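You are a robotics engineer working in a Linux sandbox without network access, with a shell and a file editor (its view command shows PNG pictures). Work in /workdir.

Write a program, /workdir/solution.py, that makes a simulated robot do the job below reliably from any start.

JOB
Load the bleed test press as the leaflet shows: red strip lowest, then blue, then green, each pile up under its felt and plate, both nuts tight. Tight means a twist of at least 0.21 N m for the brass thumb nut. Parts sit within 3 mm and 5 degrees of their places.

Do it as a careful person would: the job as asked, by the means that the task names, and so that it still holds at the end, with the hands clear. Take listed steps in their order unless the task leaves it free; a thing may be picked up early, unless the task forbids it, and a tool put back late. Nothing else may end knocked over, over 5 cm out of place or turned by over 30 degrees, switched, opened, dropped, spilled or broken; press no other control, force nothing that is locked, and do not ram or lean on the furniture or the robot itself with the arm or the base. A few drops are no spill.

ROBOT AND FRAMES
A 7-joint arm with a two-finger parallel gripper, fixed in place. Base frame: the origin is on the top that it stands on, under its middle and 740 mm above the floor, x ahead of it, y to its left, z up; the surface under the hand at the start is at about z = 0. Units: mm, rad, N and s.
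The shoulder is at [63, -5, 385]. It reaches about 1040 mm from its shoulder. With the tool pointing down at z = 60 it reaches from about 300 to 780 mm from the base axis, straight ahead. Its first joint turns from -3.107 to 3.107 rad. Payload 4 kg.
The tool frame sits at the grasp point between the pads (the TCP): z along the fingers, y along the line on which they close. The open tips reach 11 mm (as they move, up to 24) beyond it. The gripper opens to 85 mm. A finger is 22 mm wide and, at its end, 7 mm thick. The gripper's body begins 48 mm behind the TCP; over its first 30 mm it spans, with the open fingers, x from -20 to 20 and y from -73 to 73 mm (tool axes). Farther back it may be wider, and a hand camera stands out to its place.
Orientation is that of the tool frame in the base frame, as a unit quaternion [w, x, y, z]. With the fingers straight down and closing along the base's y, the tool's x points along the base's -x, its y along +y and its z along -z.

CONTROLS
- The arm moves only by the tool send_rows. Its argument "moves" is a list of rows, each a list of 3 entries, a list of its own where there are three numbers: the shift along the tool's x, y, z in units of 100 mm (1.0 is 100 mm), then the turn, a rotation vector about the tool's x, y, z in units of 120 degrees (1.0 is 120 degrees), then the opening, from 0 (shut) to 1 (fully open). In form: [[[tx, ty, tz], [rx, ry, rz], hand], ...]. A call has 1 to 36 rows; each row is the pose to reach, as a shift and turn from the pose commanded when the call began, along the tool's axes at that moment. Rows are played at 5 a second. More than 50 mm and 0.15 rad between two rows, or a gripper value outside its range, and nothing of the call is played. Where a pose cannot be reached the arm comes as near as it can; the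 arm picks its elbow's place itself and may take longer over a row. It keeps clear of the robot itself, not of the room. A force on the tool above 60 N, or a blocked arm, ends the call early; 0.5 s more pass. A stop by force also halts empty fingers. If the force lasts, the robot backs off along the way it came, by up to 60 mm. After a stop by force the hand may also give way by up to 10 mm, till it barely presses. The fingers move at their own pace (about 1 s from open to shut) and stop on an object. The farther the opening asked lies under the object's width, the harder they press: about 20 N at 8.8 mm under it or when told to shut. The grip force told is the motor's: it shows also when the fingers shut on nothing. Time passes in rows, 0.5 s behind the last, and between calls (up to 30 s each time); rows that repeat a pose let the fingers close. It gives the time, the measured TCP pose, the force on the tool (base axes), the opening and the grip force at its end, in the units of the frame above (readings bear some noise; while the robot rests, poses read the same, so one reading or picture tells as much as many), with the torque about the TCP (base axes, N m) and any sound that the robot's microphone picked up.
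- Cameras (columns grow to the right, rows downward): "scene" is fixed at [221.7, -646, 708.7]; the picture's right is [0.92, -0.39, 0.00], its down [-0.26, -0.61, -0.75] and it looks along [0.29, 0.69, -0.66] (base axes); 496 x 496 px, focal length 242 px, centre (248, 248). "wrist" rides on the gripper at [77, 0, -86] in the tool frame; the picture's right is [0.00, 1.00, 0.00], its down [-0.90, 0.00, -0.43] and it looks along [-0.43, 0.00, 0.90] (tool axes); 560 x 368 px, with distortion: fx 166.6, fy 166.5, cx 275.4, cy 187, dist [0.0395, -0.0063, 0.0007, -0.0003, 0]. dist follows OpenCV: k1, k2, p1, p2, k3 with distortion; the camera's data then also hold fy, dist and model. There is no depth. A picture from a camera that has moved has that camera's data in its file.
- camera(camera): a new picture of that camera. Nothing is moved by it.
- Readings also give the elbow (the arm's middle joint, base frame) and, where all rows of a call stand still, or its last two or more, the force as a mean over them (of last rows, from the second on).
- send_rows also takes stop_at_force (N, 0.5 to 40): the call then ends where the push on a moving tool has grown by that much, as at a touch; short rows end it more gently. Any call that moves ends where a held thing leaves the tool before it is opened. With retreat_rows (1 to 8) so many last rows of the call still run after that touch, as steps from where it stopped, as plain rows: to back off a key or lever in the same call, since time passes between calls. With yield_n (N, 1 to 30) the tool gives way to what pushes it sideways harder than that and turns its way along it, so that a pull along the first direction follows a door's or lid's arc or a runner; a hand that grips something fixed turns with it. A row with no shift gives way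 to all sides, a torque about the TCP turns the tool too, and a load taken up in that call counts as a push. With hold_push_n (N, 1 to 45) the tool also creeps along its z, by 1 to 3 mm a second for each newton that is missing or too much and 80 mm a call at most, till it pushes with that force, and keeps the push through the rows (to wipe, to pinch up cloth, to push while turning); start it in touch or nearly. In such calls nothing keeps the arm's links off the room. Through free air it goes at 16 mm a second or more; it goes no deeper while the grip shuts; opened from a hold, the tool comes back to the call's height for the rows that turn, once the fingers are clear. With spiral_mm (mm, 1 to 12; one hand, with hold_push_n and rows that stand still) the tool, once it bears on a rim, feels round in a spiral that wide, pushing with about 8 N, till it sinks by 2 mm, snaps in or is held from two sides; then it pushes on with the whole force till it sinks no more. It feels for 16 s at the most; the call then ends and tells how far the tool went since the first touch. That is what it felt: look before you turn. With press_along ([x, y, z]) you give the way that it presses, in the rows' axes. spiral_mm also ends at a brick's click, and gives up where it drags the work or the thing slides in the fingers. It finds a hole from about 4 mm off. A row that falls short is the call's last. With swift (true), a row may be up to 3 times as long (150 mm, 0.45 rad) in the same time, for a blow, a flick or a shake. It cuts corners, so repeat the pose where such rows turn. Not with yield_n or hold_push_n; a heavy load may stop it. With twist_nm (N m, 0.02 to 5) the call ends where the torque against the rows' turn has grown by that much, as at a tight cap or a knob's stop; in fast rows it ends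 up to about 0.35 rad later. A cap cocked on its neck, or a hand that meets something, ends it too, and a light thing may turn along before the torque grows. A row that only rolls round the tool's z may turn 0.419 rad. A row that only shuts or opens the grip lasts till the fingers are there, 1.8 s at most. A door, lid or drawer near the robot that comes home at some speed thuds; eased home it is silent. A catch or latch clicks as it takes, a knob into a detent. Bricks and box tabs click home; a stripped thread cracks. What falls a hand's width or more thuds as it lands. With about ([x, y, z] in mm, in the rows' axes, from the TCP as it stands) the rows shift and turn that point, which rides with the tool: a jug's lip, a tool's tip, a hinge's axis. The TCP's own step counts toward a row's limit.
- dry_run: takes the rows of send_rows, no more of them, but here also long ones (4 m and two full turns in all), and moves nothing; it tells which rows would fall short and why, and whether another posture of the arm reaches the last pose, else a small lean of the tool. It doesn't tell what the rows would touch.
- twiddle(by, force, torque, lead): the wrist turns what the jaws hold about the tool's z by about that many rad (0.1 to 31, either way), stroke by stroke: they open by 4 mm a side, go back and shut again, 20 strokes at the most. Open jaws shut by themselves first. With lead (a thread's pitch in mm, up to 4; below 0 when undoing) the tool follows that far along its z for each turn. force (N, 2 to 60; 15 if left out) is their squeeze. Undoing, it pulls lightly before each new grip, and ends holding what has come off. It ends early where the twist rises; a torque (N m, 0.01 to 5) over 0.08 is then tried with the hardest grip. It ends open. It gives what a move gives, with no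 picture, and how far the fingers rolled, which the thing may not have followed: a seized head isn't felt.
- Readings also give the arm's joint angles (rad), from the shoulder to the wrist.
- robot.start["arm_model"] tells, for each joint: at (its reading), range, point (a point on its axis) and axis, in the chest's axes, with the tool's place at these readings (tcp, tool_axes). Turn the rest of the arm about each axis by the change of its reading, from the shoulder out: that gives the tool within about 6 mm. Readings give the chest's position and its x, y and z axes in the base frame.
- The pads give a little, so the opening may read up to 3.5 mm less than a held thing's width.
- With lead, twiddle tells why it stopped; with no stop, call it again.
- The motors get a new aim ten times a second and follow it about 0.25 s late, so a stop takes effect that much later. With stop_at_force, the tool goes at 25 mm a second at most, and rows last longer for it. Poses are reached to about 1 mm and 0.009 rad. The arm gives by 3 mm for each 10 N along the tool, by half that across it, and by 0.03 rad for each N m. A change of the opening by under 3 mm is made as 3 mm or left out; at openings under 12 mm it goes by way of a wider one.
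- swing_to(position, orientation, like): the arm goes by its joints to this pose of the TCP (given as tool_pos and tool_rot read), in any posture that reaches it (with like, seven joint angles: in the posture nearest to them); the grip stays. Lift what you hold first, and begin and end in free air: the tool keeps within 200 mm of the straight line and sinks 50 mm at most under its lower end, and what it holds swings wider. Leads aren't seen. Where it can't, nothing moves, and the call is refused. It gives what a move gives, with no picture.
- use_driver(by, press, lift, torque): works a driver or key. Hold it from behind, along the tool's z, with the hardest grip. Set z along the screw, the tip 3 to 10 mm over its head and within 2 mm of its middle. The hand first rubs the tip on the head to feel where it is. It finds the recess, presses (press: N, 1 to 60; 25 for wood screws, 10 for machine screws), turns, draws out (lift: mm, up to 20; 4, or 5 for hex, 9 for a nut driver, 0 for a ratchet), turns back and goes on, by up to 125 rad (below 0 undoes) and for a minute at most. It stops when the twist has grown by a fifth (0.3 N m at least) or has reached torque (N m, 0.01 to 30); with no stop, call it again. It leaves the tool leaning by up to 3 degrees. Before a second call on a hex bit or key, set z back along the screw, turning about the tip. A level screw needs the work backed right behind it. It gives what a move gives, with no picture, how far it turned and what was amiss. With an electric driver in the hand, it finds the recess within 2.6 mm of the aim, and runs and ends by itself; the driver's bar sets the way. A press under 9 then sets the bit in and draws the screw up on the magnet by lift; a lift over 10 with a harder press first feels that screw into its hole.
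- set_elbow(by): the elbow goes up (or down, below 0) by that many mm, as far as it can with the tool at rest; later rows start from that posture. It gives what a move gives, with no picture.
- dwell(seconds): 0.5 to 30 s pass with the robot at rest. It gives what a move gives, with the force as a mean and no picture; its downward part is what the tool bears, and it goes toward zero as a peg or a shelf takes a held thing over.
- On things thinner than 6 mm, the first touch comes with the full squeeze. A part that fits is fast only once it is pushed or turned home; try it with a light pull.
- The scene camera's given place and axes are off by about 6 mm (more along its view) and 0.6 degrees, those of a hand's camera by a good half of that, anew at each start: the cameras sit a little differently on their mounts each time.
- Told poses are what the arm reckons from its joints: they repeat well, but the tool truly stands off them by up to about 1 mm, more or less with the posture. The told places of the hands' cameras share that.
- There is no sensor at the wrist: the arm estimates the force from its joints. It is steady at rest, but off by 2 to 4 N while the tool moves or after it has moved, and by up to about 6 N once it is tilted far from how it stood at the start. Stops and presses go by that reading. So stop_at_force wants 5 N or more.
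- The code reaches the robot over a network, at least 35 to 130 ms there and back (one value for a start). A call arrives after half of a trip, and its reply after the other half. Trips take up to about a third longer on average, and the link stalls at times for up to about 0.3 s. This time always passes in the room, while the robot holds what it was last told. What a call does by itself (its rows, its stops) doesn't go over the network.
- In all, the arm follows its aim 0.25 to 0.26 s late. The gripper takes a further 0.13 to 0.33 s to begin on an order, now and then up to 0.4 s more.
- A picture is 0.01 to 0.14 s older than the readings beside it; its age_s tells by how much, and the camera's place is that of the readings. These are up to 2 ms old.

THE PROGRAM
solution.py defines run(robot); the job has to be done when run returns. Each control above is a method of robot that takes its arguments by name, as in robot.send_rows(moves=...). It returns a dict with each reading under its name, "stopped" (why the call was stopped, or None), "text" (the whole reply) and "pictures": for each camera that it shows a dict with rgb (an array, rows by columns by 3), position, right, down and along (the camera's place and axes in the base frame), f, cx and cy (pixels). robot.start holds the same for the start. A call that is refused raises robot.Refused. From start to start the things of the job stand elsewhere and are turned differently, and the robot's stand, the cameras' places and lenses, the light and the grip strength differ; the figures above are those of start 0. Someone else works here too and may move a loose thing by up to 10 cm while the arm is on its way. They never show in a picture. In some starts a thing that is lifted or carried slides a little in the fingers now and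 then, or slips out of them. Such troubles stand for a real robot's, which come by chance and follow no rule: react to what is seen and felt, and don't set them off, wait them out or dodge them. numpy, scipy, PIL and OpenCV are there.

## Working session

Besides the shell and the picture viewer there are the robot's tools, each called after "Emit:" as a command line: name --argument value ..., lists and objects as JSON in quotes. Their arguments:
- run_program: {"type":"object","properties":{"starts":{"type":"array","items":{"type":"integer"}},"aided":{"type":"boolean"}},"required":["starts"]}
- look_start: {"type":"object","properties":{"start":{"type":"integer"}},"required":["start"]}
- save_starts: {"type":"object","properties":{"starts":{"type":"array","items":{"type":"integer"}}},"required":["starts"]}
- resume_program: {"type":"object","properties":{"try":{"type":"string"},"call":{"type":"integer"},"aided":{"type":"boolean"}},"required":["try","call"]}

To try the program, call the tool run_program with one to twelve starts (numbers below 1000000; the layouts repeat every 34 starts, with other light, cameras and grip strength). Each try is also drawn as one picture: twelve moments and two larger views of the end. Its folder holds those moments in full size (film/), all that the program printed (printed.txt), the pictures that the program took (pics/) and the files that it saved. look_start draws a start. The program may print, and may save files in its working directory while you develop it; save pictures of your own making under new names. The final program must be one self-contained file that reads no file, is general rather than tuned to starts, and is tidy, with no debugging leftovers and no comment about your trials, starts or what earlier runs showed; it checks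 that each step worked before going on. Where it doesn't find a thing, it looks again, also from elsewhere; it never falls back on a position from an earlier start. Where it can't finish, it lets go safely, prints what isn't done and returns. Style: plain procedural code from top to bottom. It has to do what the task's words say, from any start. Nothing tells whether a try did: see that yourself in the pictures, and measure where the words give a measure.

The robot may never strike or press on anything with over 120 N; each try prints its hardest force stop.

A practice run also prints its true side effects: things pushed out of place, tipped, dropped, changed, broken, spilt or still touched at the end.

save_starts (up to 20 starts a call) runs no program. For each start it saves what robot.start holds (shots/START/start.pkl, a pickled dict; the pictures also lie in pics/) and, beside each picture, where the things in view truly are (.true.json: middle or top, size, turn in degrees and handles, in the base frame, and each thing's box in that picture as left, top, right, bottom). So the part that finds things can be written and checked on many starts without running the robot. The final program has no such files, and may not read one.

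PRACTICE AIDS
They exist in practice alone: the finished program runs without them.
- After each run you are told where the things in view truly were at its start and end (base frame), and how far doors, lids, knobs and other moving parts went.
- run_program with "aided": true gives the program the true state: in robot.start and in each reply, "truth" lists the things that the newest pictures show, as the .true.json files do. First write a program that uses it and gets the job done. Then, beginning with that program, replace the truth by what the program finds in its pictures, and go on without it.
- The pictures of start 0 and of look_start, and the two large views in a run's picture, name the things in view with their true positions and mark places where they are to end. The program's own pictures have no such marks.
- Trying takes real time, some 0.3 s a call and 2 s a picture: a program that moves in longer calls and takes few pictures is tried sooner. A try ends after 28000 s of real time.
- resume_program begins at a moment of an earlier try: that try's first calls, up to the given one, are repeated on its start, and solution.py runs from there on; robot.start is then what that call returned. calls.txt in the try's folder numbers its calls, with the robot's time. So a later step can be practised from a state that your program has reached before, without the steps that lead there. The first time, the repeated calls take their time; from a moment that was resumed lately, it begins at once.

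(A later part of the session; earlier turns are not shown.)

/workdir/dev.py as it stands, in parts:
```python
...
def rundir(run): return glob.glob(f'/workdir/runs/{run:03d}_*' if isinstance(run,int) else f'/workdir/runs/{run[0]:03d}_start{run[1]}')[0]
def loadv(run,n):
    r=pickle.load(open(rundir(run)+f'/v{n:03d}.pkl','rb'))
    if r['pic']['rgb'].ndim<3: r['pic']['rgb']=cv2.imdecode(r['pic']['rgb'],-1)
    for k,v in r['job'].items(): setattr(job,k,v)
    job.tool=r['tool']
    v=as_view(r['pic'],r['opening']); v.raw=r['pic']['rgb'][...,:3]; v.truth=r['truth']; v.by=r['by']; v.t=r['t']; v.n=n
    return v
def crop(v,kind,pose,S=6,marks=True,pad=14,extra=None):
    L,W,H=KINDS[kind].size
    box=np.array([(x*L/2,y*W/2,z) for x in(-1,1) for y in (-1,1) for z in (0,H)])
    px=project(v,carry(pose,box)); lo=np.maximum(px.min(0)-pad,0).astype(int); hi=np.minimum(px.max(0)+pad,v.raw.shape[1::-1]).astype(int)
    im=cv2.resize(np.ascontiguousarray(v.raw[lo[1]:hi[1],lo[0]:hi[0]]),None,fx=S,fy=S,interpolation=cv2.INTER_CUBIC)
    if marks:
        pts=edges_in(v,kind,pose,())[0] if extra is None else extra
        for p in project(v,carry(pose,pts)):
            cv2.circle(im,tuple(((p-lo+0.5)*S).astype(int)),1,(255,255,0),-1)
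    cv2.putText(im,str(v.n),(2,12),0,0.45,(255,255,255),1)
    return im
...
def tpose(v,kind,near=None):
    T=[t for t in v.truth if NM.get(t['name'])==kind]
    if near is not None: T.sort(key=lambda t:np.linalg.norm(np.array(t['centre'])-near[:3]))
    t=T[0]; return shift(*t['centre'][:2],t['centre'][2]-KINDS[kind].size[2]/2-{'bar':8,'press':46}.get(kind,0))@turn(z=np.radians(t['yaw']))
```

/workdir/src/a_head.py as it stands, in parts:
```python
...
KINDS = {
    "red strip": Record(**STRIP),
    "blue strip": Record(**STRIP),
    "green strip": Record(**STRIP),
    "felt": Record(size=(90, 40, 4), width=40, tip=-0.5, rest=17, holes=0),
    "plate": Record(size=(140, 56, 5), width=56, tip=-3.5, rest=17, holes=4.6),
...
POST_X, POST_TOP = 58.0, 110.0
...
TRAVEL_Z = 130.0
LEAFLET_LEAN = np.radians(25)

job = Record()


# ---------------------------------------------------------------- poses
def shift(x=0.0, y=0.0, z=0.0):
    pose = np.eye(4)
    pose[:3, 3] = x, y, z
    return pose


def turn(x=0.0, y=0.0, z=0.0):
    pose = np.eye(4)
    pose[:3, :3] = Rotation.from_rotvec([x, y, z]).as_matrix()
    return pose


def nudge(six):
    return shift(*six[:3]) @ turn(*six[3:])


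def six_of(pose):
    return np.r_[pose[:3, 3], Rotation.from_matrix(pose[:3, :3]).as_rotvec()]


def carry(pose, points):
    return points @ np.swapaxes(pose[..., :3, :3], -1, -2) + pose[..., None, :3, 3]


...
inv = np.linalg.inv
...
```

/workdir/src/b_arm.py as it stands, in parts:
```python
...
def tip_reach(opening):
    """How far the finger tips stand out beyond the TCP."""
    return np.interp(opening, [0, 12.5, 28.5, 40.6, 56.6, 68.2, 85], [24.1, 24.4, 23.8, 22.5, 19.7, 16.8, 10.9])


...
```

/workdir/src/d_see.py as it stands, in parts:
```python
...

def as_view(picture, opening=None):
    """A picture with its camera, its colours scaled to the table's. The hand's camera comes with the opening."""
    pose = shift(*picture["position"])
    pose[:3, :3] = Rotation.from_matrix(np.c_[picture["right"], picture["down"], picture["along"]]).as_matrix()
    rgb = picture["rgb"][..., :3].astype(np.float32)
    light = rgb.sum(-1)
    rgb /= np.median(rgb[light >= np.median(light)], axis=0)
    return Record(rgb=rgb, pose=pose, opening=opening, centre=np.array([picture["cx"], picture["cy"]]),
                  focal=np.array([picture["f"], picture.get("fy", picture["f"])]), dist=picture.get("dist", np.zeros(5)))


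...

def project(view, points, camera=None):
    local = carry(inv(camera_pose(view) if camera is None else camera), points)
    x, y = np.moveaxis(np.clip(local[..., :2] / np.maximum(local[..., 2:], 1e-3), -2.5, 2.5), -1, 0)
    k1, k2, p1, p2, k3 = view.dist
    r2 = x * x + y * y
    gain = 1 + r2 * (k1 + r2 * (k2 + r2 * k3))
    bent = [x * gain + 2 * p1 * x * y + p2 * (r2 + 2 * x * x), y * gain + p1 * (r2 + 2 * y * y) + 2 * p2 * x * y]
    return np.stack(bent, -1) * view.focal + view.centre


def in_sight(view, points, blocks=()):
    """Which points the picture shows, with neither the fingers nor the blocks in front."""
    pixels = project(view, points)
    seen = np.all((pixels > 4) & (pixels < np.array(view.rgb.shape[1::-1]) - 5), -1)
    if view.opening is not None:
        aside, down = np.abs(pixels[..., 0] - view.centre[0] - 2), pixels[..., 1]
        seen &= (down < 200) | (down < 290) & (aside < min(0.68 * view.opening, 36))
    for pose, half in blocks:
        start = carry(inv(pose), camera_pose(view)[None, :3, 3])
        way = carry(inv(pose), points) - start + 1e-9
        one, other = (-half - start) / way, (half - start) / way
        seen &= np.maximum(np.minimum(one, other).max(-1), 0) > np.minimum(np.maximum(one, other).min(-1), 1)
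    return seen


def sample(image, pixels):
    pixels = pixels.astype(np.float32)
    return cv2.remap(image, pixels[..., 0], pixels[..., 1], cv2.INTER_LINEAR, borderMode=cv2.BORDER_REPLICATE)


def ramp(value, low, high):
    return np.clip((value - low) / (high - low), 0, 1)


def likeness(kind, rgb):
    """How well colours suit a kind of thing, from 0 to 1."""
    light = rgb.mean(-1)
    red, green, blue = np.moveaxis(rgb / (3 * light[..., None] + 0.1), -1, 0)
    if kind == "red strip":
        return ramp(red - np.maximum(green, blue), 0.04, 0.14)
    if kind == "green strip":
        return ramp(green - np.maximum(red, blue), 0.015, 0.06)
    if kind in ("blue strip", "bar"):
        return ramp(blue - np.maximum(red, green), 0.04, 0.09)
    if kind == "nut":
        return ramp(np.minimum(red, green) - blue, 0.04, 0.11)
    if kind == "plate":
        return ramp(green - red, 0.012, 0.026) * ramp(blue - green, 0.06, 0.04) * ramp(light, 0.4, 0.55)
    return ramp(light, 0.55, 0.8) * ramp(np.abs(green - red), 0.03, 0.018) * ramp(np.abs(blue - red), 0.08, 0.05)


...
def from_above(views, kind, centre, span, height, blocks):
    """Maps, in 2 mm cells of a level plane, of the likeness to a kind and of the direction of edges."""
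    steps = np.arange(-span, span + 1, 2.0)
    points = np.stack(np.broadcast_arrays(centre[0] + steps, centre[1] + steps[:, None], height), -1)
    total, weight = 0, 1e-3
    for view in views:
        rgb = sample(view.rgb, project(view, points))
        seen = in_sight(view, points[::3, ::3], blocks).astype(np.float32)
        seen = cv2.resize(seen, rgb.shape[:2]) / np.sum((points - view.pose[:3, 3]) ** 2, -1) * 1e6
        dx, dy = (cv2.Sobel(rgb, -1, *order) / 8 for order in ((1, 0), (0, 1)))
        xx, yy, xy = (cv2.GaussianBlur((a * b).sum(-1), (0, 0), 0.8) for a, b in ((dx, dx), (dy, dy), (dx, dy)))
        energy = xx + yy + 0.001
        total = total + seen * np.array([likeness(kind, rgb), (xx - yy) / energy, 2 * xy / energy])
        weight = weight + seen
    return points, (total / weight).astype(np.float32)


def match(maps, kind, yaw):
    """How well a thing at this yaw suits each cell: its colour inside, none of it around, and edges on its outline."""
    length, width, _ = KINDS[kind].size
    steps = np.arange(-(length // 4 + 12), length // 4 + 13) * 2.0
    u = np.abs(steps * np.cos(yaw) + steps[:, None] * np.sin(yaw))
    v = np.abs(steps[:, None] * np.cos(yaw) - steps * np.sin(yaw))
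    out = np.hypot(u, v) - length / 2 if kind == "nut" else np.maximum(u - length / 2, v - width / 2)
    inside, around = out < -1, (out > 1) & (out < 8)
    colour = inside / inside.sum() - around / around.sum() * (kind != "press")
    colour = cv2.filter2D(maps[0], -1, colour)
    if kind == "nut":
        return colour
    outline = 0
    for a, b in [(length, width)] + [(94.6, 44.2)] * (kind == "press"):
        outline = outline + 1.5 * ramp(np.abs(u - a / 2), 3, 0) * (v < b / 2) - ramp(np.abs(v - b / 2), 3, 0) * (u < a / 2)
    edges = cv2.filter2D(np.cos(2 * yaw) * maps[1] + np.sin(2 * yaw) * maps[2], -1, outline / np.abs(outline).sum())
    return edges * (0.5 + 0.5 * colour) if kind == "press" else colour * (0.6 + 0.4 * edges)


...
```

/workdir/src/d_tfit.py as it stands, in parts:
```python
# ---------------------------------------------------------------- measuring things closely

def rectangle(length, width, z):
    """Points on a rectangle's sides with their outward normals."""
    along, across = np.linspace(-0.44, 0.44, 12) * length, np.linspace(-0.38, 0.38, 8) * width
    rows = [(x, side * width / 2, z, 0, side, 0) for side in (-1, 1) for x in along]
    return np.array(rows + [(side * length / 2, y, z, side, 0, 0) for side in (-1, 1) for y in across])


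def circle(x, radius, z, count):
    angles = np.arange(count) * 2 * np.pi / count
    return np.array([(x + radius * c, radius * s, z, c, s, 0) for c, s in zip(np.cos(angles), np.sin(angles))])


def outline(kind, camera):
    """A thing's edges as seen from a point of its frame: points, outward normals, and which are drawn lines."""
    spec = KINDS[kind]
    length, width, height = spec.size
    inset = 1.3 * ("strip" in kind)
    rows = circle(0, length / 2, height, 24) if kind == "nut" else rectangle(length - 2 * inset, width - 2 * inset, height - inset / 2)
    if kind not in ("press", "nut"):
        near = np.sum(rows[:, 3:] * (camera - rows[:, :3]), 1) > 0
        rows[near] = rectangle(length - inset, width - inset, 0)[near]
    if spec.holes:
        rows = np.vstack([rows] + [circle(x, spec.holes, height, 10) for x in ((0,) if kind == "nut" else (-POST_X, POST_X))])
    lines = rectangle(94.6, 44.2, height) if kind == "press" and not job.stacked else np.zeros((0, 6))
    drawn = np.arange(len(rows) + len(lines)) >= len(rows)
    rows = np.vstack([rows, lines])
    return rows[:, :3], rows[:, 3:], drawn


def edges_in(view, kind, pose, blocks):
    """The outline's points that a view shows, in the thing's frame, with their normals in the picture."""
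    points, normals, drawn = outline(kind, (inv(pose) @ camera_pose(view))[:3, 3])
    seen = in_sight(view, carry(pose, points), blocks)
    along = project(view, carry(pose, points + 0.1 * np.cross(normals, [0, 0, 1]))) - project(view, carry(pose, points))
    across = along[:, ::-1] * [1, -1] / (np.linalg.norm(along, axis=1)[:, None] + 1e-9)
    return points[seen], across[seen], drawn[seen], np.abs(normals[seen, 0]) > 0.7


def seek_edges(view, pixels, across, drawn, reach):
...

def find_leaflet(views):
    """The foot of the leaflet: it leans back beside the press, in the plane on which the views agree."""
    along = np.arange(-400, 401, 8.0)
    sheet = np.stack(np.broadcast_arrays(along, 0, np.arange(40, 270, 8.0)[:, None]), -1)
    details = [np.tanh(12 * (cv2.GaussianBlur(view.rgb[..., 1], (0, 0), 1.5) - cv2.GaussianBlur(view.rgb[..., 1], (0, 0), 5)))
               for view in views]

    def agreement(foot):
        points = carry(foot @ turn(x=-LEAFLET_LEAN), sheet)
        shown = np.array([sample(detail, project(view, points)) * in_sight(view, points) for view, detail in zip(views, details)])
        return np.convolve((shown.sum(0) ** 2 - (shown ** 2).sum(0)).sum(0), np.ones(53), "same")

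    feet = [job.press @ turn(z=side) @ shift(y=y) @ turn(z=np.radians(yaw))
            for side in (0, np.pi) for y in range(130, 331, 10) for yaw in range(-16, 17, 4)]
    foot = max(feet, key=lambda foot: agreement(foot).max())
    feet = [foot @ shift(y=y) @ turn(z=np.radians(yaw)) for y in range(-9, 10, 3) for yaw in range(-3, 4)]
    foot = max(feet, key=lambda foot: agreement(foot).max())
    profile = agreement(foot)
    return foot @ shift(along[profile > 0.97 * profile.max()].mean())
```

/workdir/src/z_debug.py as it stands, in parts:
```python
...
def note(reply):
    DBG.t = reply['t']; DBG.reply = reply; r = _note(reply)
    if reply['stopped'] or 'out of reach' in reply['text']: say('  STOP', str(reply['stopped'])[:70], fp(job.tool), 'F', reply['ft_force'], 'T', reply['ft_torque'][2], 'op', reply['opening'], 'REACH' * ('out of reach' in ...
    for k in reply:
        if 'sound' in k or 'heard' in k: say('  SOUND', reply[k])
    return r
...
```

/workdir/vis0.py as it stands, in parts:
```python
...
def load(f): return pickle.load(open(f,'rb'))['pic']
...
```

View /workdir/pics/a.png

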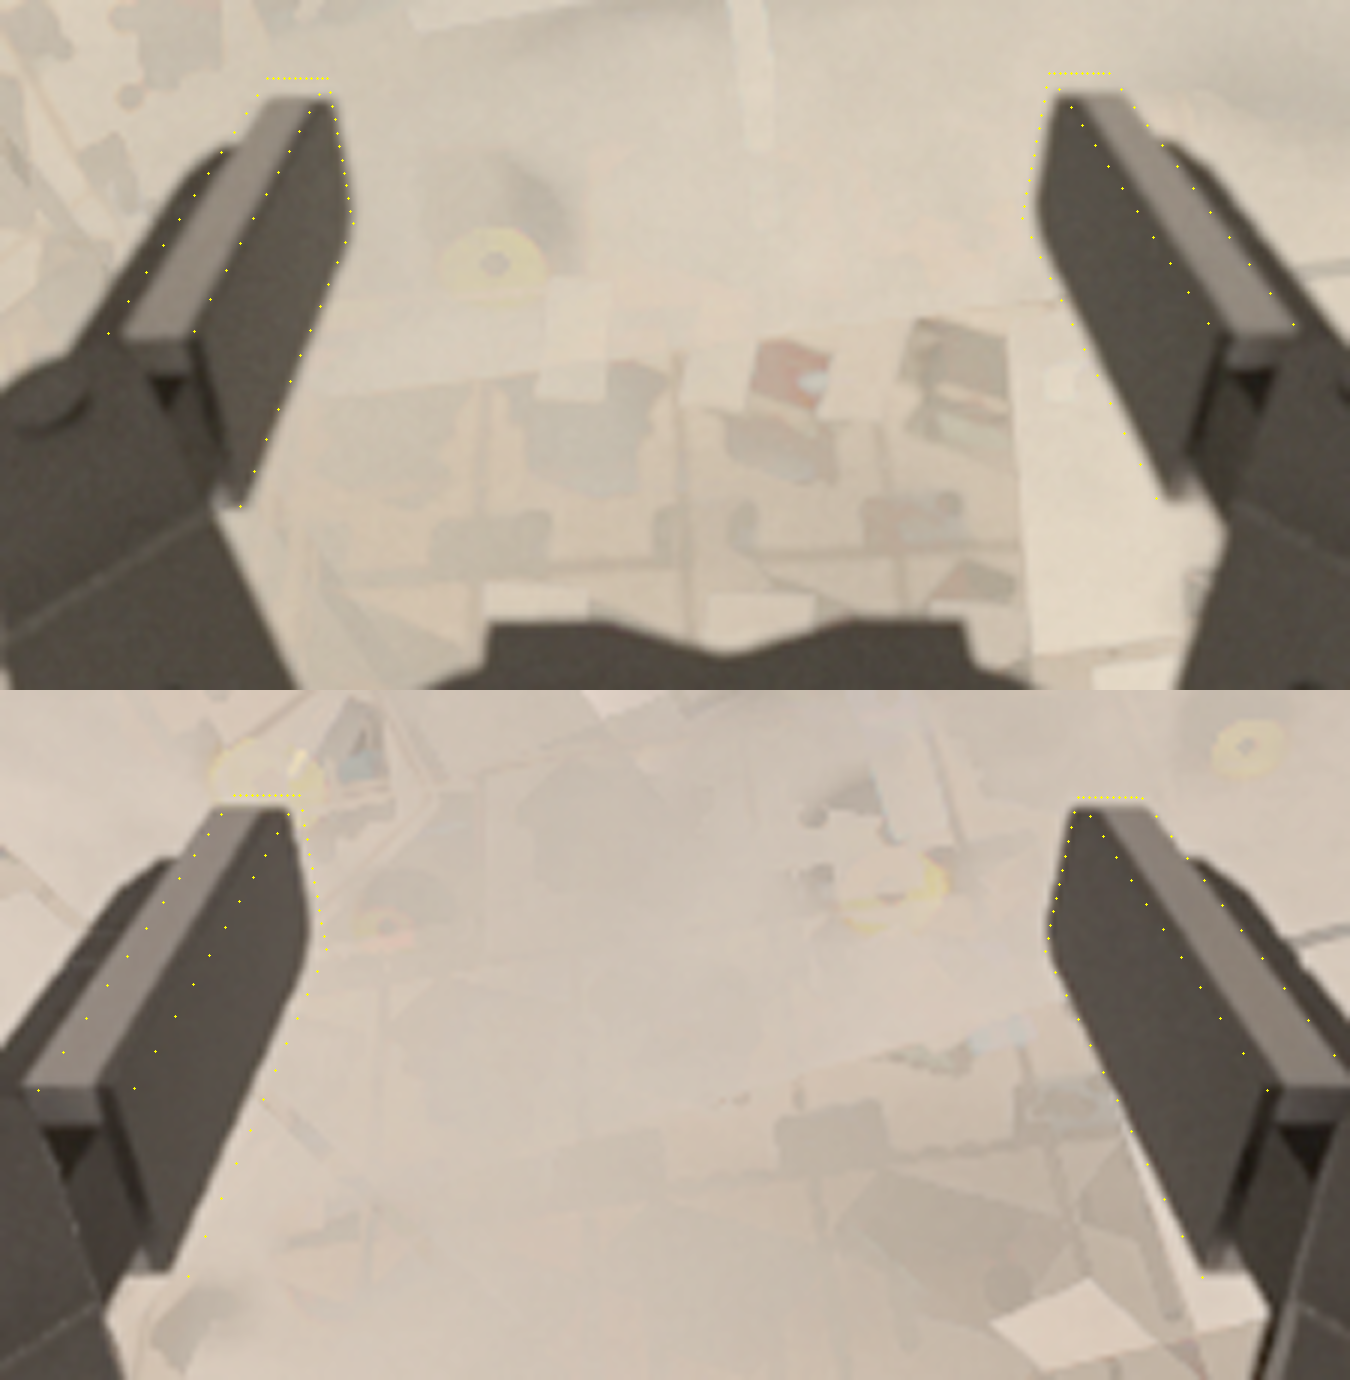

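```bash
cd /workdir; cat > t6.py <<'EOF'
from dev import *
np.set_printoptions(precision=2)
for run in ((15,0),(17,9),(17,18),(17,6)):
    A=[];b=[];R=[];P=[]
    for n in range(len(glob.glob(rundir(run)+'/v*.pkl'))):
        v=loadv(run,n)
        if v.opening is None: continue
        A.append(np.c_[job.tool[:3,:3],np.eye(3)]); b.append(v.pose[:3,3]-job.tool[:3,3]); R.append(np.degrees(Rotation.from_matrix((inv(job.tool)@v.pose)[:3,:3]).as_euler('zyx')));P.append(job.tool[:3,3])
    x=np.linalg.lstsq(np.vstack(A),np.concatenate(b),rcond=None)[0]; r=(np.concatenate(b)-np.vstack(A)@x).reshape(-1,3)
    print(run,'mount',x[:3],'base offset',x[3:],'resid',r.std(0),np.abs(r).max(0),'rot',np.mean(R,0),np.std(R,0))
r=pickle.load(open(rundir((17,9))+'/v020.pkl','rb')); print({k:v for k,v in r['pic'].items() if k!='rgb'})
EOF
python3 t6.py
```

```text
(15, 0) mount [ 76.86  -0.1  -87.88] base offset [-0.3  -0.96 -2.09] resid [0.23 0.24 0.25] [0.64 0.66 0.64] rot [ 89.99 -25.5    0.07] [0.07 0.07 0.08]
(17, 9) mount [ 76.83   0.05 -85.91] base offset [ 0.45  1.32 -0.32] resid [0.2  0.19 0.21] [0.55 0.59 0.58] rot [ 89.99 -25.47  -0.01] [0.06 0.05 0.05]
(17, 18) mount [ 75.34   0.06 -82.9 ] base offset [ 1.48  0.34 -0.43] resid [0.18 0.2  0.19] [0.46 0.57 0.63] rot [ 90.01 -25.46   0.08] [0.05 0.09 0.1 ]
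(17, 6) mount [ 76.87   0.02 -87.51] base offset [ 1.05  0.22 -1.83] resid [0.24 0.21 0.17] [1.12 0.57 0.49] rot [ 89.94 -25.52   0.03] [0.09 0.07 0.08]
{'position': array([508.7,  53.6, 239.6]), 'right': array([ 0.01, -1.  , -0.  ]), 'down': array([-0.9 , -0.01,  0.43]), 'along': array([-0.43, -0.  , -0.9 ]), 'f': 166.6, 'cx': 275.4, 'cy': 187.0, 'fy': 166.5, 'dist': array([ 0.04, -0.01,  0.  , -0.  ,  0.  ]), 'model': 'radial', 'age_s': 0.019}
```

```bash
cd /workdir; cp -r src src_v1; python3 - <<'EOF'
s=open('src/d_see.py').read()
a=s.index('def as_view'); b=s.index('def project')
s=s[:a]+'''def seat_of(picture):
    pose = shift(*picture["position"])
    pose[:3, :3] = Rotation.from_matrix(np.c_[picture["right"], picture["down"], picture["along"]]).as_matrix()
    return pose


def as_view(picture, on_hand):
    """A picture with its camera, its colours scaled to the table's. The hand's camera goes by the tool's pose."""
    rgb = picture["rgb"][..., :3].astype(np.float32)
    light = rgb.sum(-1)
    rgb /= np.median(rgb[light >= np.median(light)], axis=0)
    return Record(rgb=rgb, on_hand=on_hand, pose=job.tool if on_hand else seat_of(picture),
                  opening=job.opening if on_hand else None, centre=np.array([picture["cx"], picture["cy"]]),
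                  focal=np.array([picture["f"], picture.get("fy", picture["f"])]), dist=picture.get("dist", np.zeros(5)))


def look(camera="wrist"):
    reply = job.robot.camera(camera=camera)
    note(reply)
    return as_view(reply["pictures"][camera], camera == "wrist")


def camera_pose(view):
    return view.pose @ job.eye if view.on_hand else view.pose


'''+s[b:]
s=s.replace('''def project(view, points, camera=None):
    local = carry(inv(camera_pose(view) if camera is None else camera), points)''','''def project(view, points):
    local = carry(inv(camera_pose(view)), points)''')
s=s.replace('''        aside, down = np.abs(pixels[..., 0] - view.centre[0] - 2), pixels[..., 1]
        seen &= (down < 200) | (down < 290) & (aside < min(0.68 * view.opening, 36))
''','''        tip, half = tip_reach(view.opening), min(view.opening / 2, 28)
        front, left, right, palm = project(view, carry(view.pose, np.array(
            [(14, 0, tip), (-11, 1 - half, tip), (-11, half - 1, tip), (20, 0, -45)])))
        across, down = np.moveaxis(pixels, -1, 0)
        seen &= (down < front[1]) | (down < palm[1]) & (across > left[0]) & (across < right[0])
''')
s=s.replace("np.sum((points - view.pose[:3, 3]) ** 2, -1)","np.sum((points - camera_pose(view)[:3, 3]) ** 2, -1)")
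s=s.replace('''    return ramp(light, 0.55, 0.8) * ramp(np.abs(green''','''    if kind == "fingers":
        return ramp(light, 0.8, 0.5)
    return ramp(light, 0.55, 0.8) * ramp(np.abs(green''')
open('src/d_see.py','w').write(s)

s=open('src/d_tfit.py').read()
leaflet=s[s.index('def find_leaflet'):]
open('src/d_tfit.py','w').write('''# ---------------------------------------------------------------- measuring things closely
# An outline is a table of points and their directions; it runs clockwise round a thing, seen from above.

def line(start, end, count, margin=0.08):
    way = np.subtract(end, start)
    return np.array([np.r_[start + part * way, way / np.linalg.norm(way)] for part in np.linspace(margin, 1 - margin, count)])


def rectangle(length, width, z):
    corners = [(x * length / 2, y * width / 2, z) for x, y in ((-1, 1), (1, 1), (1, -1), (-1, -1), (-1, 1))]
    return np.vstack([line(start, end, count) for start, end, count in zip(corners, corners[1:], (12, 8, 12, 8))])


def circle(x, radius, z, count, sense=1):
    angles = np.arange(count) * 2 * np.pi / count
    return np.array([(x + radius * c, radius * s, z, sense * s, -sense * c, 0) for c, s in zip(np.cos(angles), np.sin(angles))])


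def finger_outline():
    """The edges of the fully open finger tips, in the tool frame."""
    front, rear, inner, outer, tip = FINGER
    corners = [(rear, inner, tip - 32), (rear, inner, tip), (front, inner, tip), (front, outer, tip), (front, outer, tip - 10)]
    one = np.vstack([line(start, end, count, 0.25) for start, end, count in zip(corners, corners[1:], (6, 5, 6, 3))])
    return np.vstack([one, one * [1, -1, 1, -1, 1, -1]])


def outline(kind, camera):
    """A thing's edges as seen from a point of its frame, and how many at the end of the table are drawn lines."""
    if kind == "fingers":
        return finger_outline(), 0
    spec = KINDS[kind]
    length, width, height = spec.size
    if kind == "nut":
        return np.vstack([circle(0, length / 2, height, 24), circle(0, spec.holes, height, 10, -1)]), 0
    inset = 1.3 * ("strip" in kind)
    rows = rectangle(length - 2 * inset, width - 2 * inset, height - inset / 2)
    if kind == "press":
        return (rows, 0) if job.stacked else (np.vstack([rows, rectangle(*PRESS_MARK, height)]), len(rows))
    facing = np.cross(rows[:, 3:], camera - rows[:, :3])[:, 2] > 0
    rows[facing] = rectangle(length - inset, width - inset, 0)[facing]
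    return np.vstack([rows] + [circle(x, spec.holes, height, 10, -1) for x in (-POST_X, POST_X) if spec.holes]), 0


def edges_in(view, kind, pose, blocks):
    """The points of a thing's outline that a view shows, with their outward normals in the picture."""
    rows, drawn = outline(kind, (inv(pose) @ camera_pose(view))[:3, 3])
    points = carry(pose, rows[:, :3])
    seen = in_sight(view, points, blocks)
    along = project(view, carry(pose, rows[:, :3] + 0.1 * rows[:, 3:])) - project(view, points)
    across = along[:, ::-1] * [1, -1] / (np.linalg.norm(along, axis=1)[:, None] + 1e-9)
    return Record(view=view, kind=kind, points=rows[seen, :3], across=across[seen], ends=np.abs(rows[seen, 4]) > 0.7,
                  drawn=(np.arange(len(rows)) >= len(rows) - drawn)[seen])


def seek_edges(edges, pose, reach):
    """Near each point of an outline, note the pixel of the clearest edge, best one at which the thing's colour ends."""
    pixels, across = project(edges.view, carry(pose, edges.points)), edges.across
    offsets = np.arange(-reach - 2.5, reach + 2.6, 0.25)
    normal = pixels[:, None] + offsets[:, None] * across[:, None]
    profile = np.mean([sample(edges.view.rgb, normal + k * (across[:, ::-1] * [1, -1])[:, None]) for k in (-1.5, -0.5, 0.5, 1.5)], 0)
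    step = 4 * np.linalg.norm(gaussian_filter1d(profile, 2.4, axis=1, order=1), axis=-1)
    ridge = 16 * gaussian_filter1d(profile.mean(-1), 3, axis=1, order=2)
    strength = np.where(edges.drawn[:, None], ridge, step)
    alike = likeness(edges.kind, profile)
    ending = np.maximum(alike[:, 2:-18] - alike[:, 18:-2], 0) * (edges.kind != "press")
    before, at, after = strength[:, 9:-11], strength[:, 10:-10], strength[:, 11:-9]
    peaks = (at >= before) & (at >= after) & (at > 0.012)
    best = np.arange(len(at)), np.argmax(peaks * np.sqrt(np.abs(at)) * (0.4 + ending), 1)
    between = 0.125 * (before - after)[best] / np.minimum((before - 2 * at + after)[best], -1e-9)
    edges.found = peaks[best]
    edges.pixels = pixels + ((offsets[10:-10][best[1]] + between) * edges.found)[:, None] * across


def misfit(edges, pose):
    off = np.sum((project(edges.view, carry(pose, edges.points)) - edges.pixels) * edges.across, 1)
    return np.where(edges.found, off, 2.0)


def fit(views, kind, pose, slack, blocks=(), reaches=(3, 2, 1.5), fingers=None):
    """Fit a thing's outline to the edges in the views.

    slack is how far each of its three shifts and three turns (degrees) may be off. With a view of the fingers,
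    the hand camera's seat is fitted as well. share is the part of the ends, or of the sides, that lies on edges.
    """
    scale = np.r_[slack, np.array([4, 4, 6, 0.3, 0.3, 0.3]) * (fingers is not None)] * np.tile(DEGREES, 2)
    free, values, eye = scale > 0, np.zeros(12), job.eye
    for reach in reaches:
        outlines = [edges_in(view, kind, pose @ nudge(values[:6]), blocks) for view in views]
        outlines = [edges for edges in outlines if len(edges.points)]
        for edges in outlines:
            seek_edges(edges, pose @ nudge(values[:6]), reach)
        if sum(edges.found.sum() for edges in outlines) < 8:
            return Record(pose=pose, share=0.0)
        hand = [] if fingers is None else [edges_in(fingers, "fingers", np.eye(4), ())] * 4
        for edges in hand:
            seek_edges(edges, np.eye(4), reach)

        def errors(guess):
            values[free] = guess * scale[free]
            job.eye = eye @ nudge(values[6:])
            now = pose @ nudge(values[:6])
            return np.concatenate([misfit(edges, now) for edges in outlines] + [misfit(edges, np.eye(4)) for edges in hand])

        def cost(guess):
            error = errors(guess) / 0.4
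            return np.r_[np.sign(error) * np.sqrt(np.log1p(error ** 2)), guess]

        error = errors(least_squares(cost, values[free] / scale[free]).x)
    ends = np.concatenate([edges.ends for edges in outlines])
    close = np.abs(error[:len(ends)]) < 0.8
    return Record(pose=pose @ nudge(values[:6]), share=min(close[group].sum() / max(group.sum(), 4) for group in (ends, ~ends)))


def best_outline(views, kind, pose, spread, blocks=()):
    """Of many poses spread about a given one, close in on that whose outline lies best on the views' edges."""
    outlines = [edges for edges in (edges_in(view, kind, pose, blocks) for view in views) if len(edges.points)]
    if not outlines:
        return pose
    random = np.random.default_rng(0)
    sixes = random.normal(size=(3000, 6)) * spread * DEGREES
    for blur in (1.6, 1.4, 1.2, 1.0, 0.8, 0.8):
        poses, score = pose @ nudge(sixes), 0
        for edges in outlines:
            soft = cv2.GaussianBlur(edges.view.rgb, (0, 0), blur)
            alike = cv2.GaussianBlur(likeness(kind, edges.view.rgb), (0, 0), blur)
            pixels, step = project(edges.view, carry(poses, edges.points)), blur * edges.across
            slope = np.linalg.norm(sample(soft, pixels + step / 2) - sample(soft, pixels - step / 2), axis=-1)
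            ending = sample(alike, pixels - step) - sample(alike, pixels + step)
            score = score + (slope / (slope + 0.04) + 0.8 * ending) @ (1.0 + 0.5 * edges.ends)
        best = sixes[np.argsort(-score)[:25]]
        scatter = random.normal(size=(800, 25)) @ (best - best.mean(0)) / 8
        sixes = np.vstack([best, np.repeat(best, 32, 0) + scatter])
    return pose @ nudge(best[0])


def colour_share(views, kind, pose):
    """How much of a thing's top has its colour."""
    length, width, height = KINDS[kind].size
    points = carry(pose, np.vstack([rectangle(part * length, part * width, height)[:, :3] for part in (0.45, 0.65)]))
    alike = np.concatenate([likeness(kind, sample(view.rgb, project(view, points)[None])[0])[in_sight(view, points)] for view in views])
    return alike.sum() / max(len(alike), 10)


'''+leaflet)
s=open('src/a_head.py').read()
s=s.replace('''def nudge(six):
    return shift(*six[:3]) @ turn(*six[3:])''','''def nudge(sixes):
    """The pose for a shift and a turn vector, or the poses for rows of them."""
    poses = np.zeros(np.shape(sixes)[:-1] + (4, 4))
    poses[..., :3, :3] = Rotation.from_rotvec(sixes[..., 3:]).as_matrix()
    poses[..., :3, 3], poses[..., 3, 3] = sixes[..., :3], 1
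    return poses''')
s=s.replace('''LEAFLET_LEAN = np.radians(25)
''','''LEAFLET_LEAN = np.radians(25)
PRESS_MARK = (94.6, 44.2)  # the rectangle drawn on the press
FINGER = (10.5, -10.5, 43.0, 50.0, 10.0)  # an open finger's front, rear, inner and outer side and tip
DEGREES = np.array([1, 1, 1] + [np.pi / 180] * 3)
''')
open('src/a_head.py','w').write(s)
s=open('src/d_see.py').read(); s=s.replace("[(94.6, 44.2)]","[PRESS_MARK]"); open('src/d_see.py','w').write(s)
s=open('dev.py').read()
s=s.replace("""    v=as_view(r['pic'],r['opening']);""","""    if r['opening'] is not None: job.opening=r['opening']
    if np.linalg.norm(job.eye[:3,3])<40: job.eye=EYES.get(rundir(run),shift(76.8,0,-85.8)@turn(y=np.radians(-25.48))@turn(z=np.pi/2))
    v=as_view(r['pic'],r['opening'] is not None);""").replace("pts=edges_in(v,kind,pose,())[0]","pts=edges_in(v,kind,pose,()).points")
s+="EYES=pickle.load(open('/workdir/eyes.pkl','rb')) if os.path.exists('/workdir/eyes.pkl') else {}\n"
open('dev.py','w').write(s)
EOF
cat > t7.py <<'EOF'
from dev import *
import dev
EYES.clear()
def finger_view(views):
    return Record(**{**vars(views[0]), "rgb": np.sort([view.rgb for view in views], 0)[-2], "pose": np.eye(4), "opening": None})
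data=[]
for run,first,N in (((15,0),0,8),((17,2),0,8),((17,9),0,8),((17,18),5,8),((17,6),0,8),((17,7),0,4),((17,8),0,4)):
    vs=[loadv(run,n) for n in range(first,first+N)]
    f=finger_view(vs); t=time.time()
    p=best_outline([f],'fingers',np.eye(4),(4,4,7,0,0,0)); r=fit([f],'fingers',p,(3,3,3,0,0,0.3))
    e0=job.eye; job.eye=inv(r.pose)@job.eye; print(run,'fingers',six_of(inv(e0)@job.eye)/DEGREES,round(r.share,2),round(time.time()-t,1))
    P=tpose(vs[-1],'press'); rough=fit(vs[:4],'press',P,(5,5,0,0,0,3))
    ex=fit(vs,'press',rough.pose,(5,5,0,0,0,3),reaches=(4,3,2,1.5),fingers=f)
    print('   rough %.2f exact %.2f'%(rough.share,ex.share),six_of(inv(P)@ex.pose)/DEGREES,'eye',six_of(inv(e0)@job.eye)/DEGREES)
    O=[edges_in(v,'press',ex.pose,()) for v in vs]; H=edges_in(f,'fingers',np.eye(4),())
    for o in O: seek_edges(o,ex.pose,1.5)
    seek_edges(H,np.eye(4),3); print('   ',misfit(H,np.eye(4)).round(1)[::2])
    data.append((O,H,ex.pose,job.eye,N)); EYES[rundir(run)]=job.eye
pickle.dump(EYES,open('eyes.pkl','wb'))
F0=np.array(FINGER)
def res(x):
    dev.FINGER=F0+x[:5]; pts=finger_outline()[:,:3]; out=[x[:5]/1.5]
    for k,(O,H,P,E,N) in enumerate(data):
        y=x[5+9*k:14+9*k]; job.eye=E@nudge(y[:6]*DEGREES); P2=P@shift(y[6],y[7])@turn(z=np.radians(y[8])); H.points=pts
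        out+=[misfit(o,P2)*o.found/0.4/3 for o in O]+[misfit(H,np.eye(4))*H.found/0.4, six_of(inv(e0)@job.eye)/DEGREES/[4,4,8,.3,.3,.3]]
    return np.concatenate(out)
r=least_squares(res,np.zeros(5+9*len(data)),loss='soft_l1'); print(F0+r.x[:5]); print(r.x[5:].reshape(-1,9))
EOF
python3 t7.py
```

```text
(15, 0) fingers [-1.23 -0.27 -2.14 -0.   -0.14  0.29] 0.71 0.1
   rough 0.49 exact 0.90 [-0.37 -0.07  0.    0.    0.   -0.02] eye [-1.6  -0.7  -3.22 -0.58  0.1   0.39]
    [ 0.2  0.1  0.  -0.2 -0.1 -0.1  1.7  1.6  1.4 -0.1  0.   0.1  0.2 -0.  -0.2 -0.2  1.6  1.4  1.3 -0. ]
(17, 2) fingers [-3.28 -1.21 -3.09 -0.   -0.12  0.25] 0.82 0.1
   rough 0.47 exact 0.91 [ 0.62 -0.24  0.    0.    0.   -0.35] eye [-3.44 -1.1  -4.11 -0.26  0.12  0.57]
    [-0.   0.   0.1  0.  -0.1 -0.1  1.8  1.6  1.6 -0.1 -0.   0.1  0.1 -0.2 -0.4 -0.3  1.2  1.   0.9  0. ]
(17, 9) fingers [-1.72 -1.86  6.3  -0.    0.01 -0.02] 0.64 0.1
   rough 0.94 exact 0.96 [-0.09  0.09  0.    0.    0.   -1.06] eye [-0.07 -1.04  5.39  0.07 -0.34  0.93]
    [-0.4 -0.5 -0.5 -0.1  0.1  0.2  2.6  2.6  2.5  0.  -0.   0.  -0.  -0.8 -1.2 -1.2  0.5  0.2  0.1 -0.3]
(17, 18) fingers [ 0.44 -0.18 -9.06 -0.    0.02 -0.03] 0.79 0.1
   rough 0.62 exact 0.94 [ 0.23 -0.8   0.    0.    0.   -0.48] eye [ 0.13 -0.43 -9.52 -0.26  0.32  0.28]
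    [ 0.1  0.   0.  -0.2 -0.3 -0.4  1.   1.   1.  -0.4 -0.   0.   0.1 -0.6 -0.9 -0.9  0.3  0.3  0.2 -0.3]
(17, 6) fingers [ 2.49  0.81 -3.59 -0.   -0.08  0.18] 0.79 0.1
   rough 0.52 exact 0.95 [ 0.59 -1.31  0.    0.    0.   -0.06] eye [ 1.83  0.19 -2.99 -0.33  0.28  0.26]
    [-0.1 -0.1 -0.  -0.9 -1.1 -1.2  0.2  0.1  0.1 -0.2 -0.1 -0.2 -0.  -1.1 -1.3 -1.2  0.  -0.1 -0.1 -0.2]
(17, 7) fingers [ 1.63  1.72  3.24 -0.    0.05 -0.11] 0.64 0.1
   rough 0.54 exact 0.96 [ 0.28  0.33  0.    0.    0.   -0.18] eye [ 0.51  0.77  3.4  -0.5   0.58 -0.18]
    [ 0.1  0.1  0.1 -0.8 -1.  -1.1  0.2  0.1  0.1 -0.4  0.1  0.2  0.  -1.  -1.3 -1.3  0.2  0.1  0.1 -0.3]
(17, 8) fingers [ 2.16  3.67  0.33 -0.   -0.18  0.37] 0.64 0.1
   rough 0.54 exact 0.97 [-0.53 -0.58  0.    0.    0.   -0.08] eye [ 1.44  3.02  0.41 -0.34  0.19  0.4 ]
    [ 0.1  0.   0.1 -0.9 -0.9 -1.   0.2  0.1  0.1 -0.3  0.1 -0.   0.1 -1.2 -1.2 -1.3  0.2  0.1  0.1 -0.3]
[ 9.76 -9.53 42.29 50.37  9.36]
[[-0.08  0.21  0.76  0.07  0.02 -0.06  0.   -0.02  0.07]
 [-0.51  0.32  0.72  0.08  0.15 -0.26 -0.    0.01  0.28]
 [-2.08  0.25  0.28  0.04  0.59 -0.97  0.09 -0.09  1.1 ]
 [-0.91  0.88  0.18  0.16  0.24 -0.36  0.03 -0.01  0.38]
 [-0.16  1.13 -0.62  0.17  0.04 -0.05  0.01 -0.03 -0.01]
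 [-0.07  1.09 -0.54  0.13  0.01 -0.02  0.04  0.02  0.03]
 [-0.15  1.08 -0.55  0.12  0.03 -0.05 -0.13  0.1   0.05]]
```

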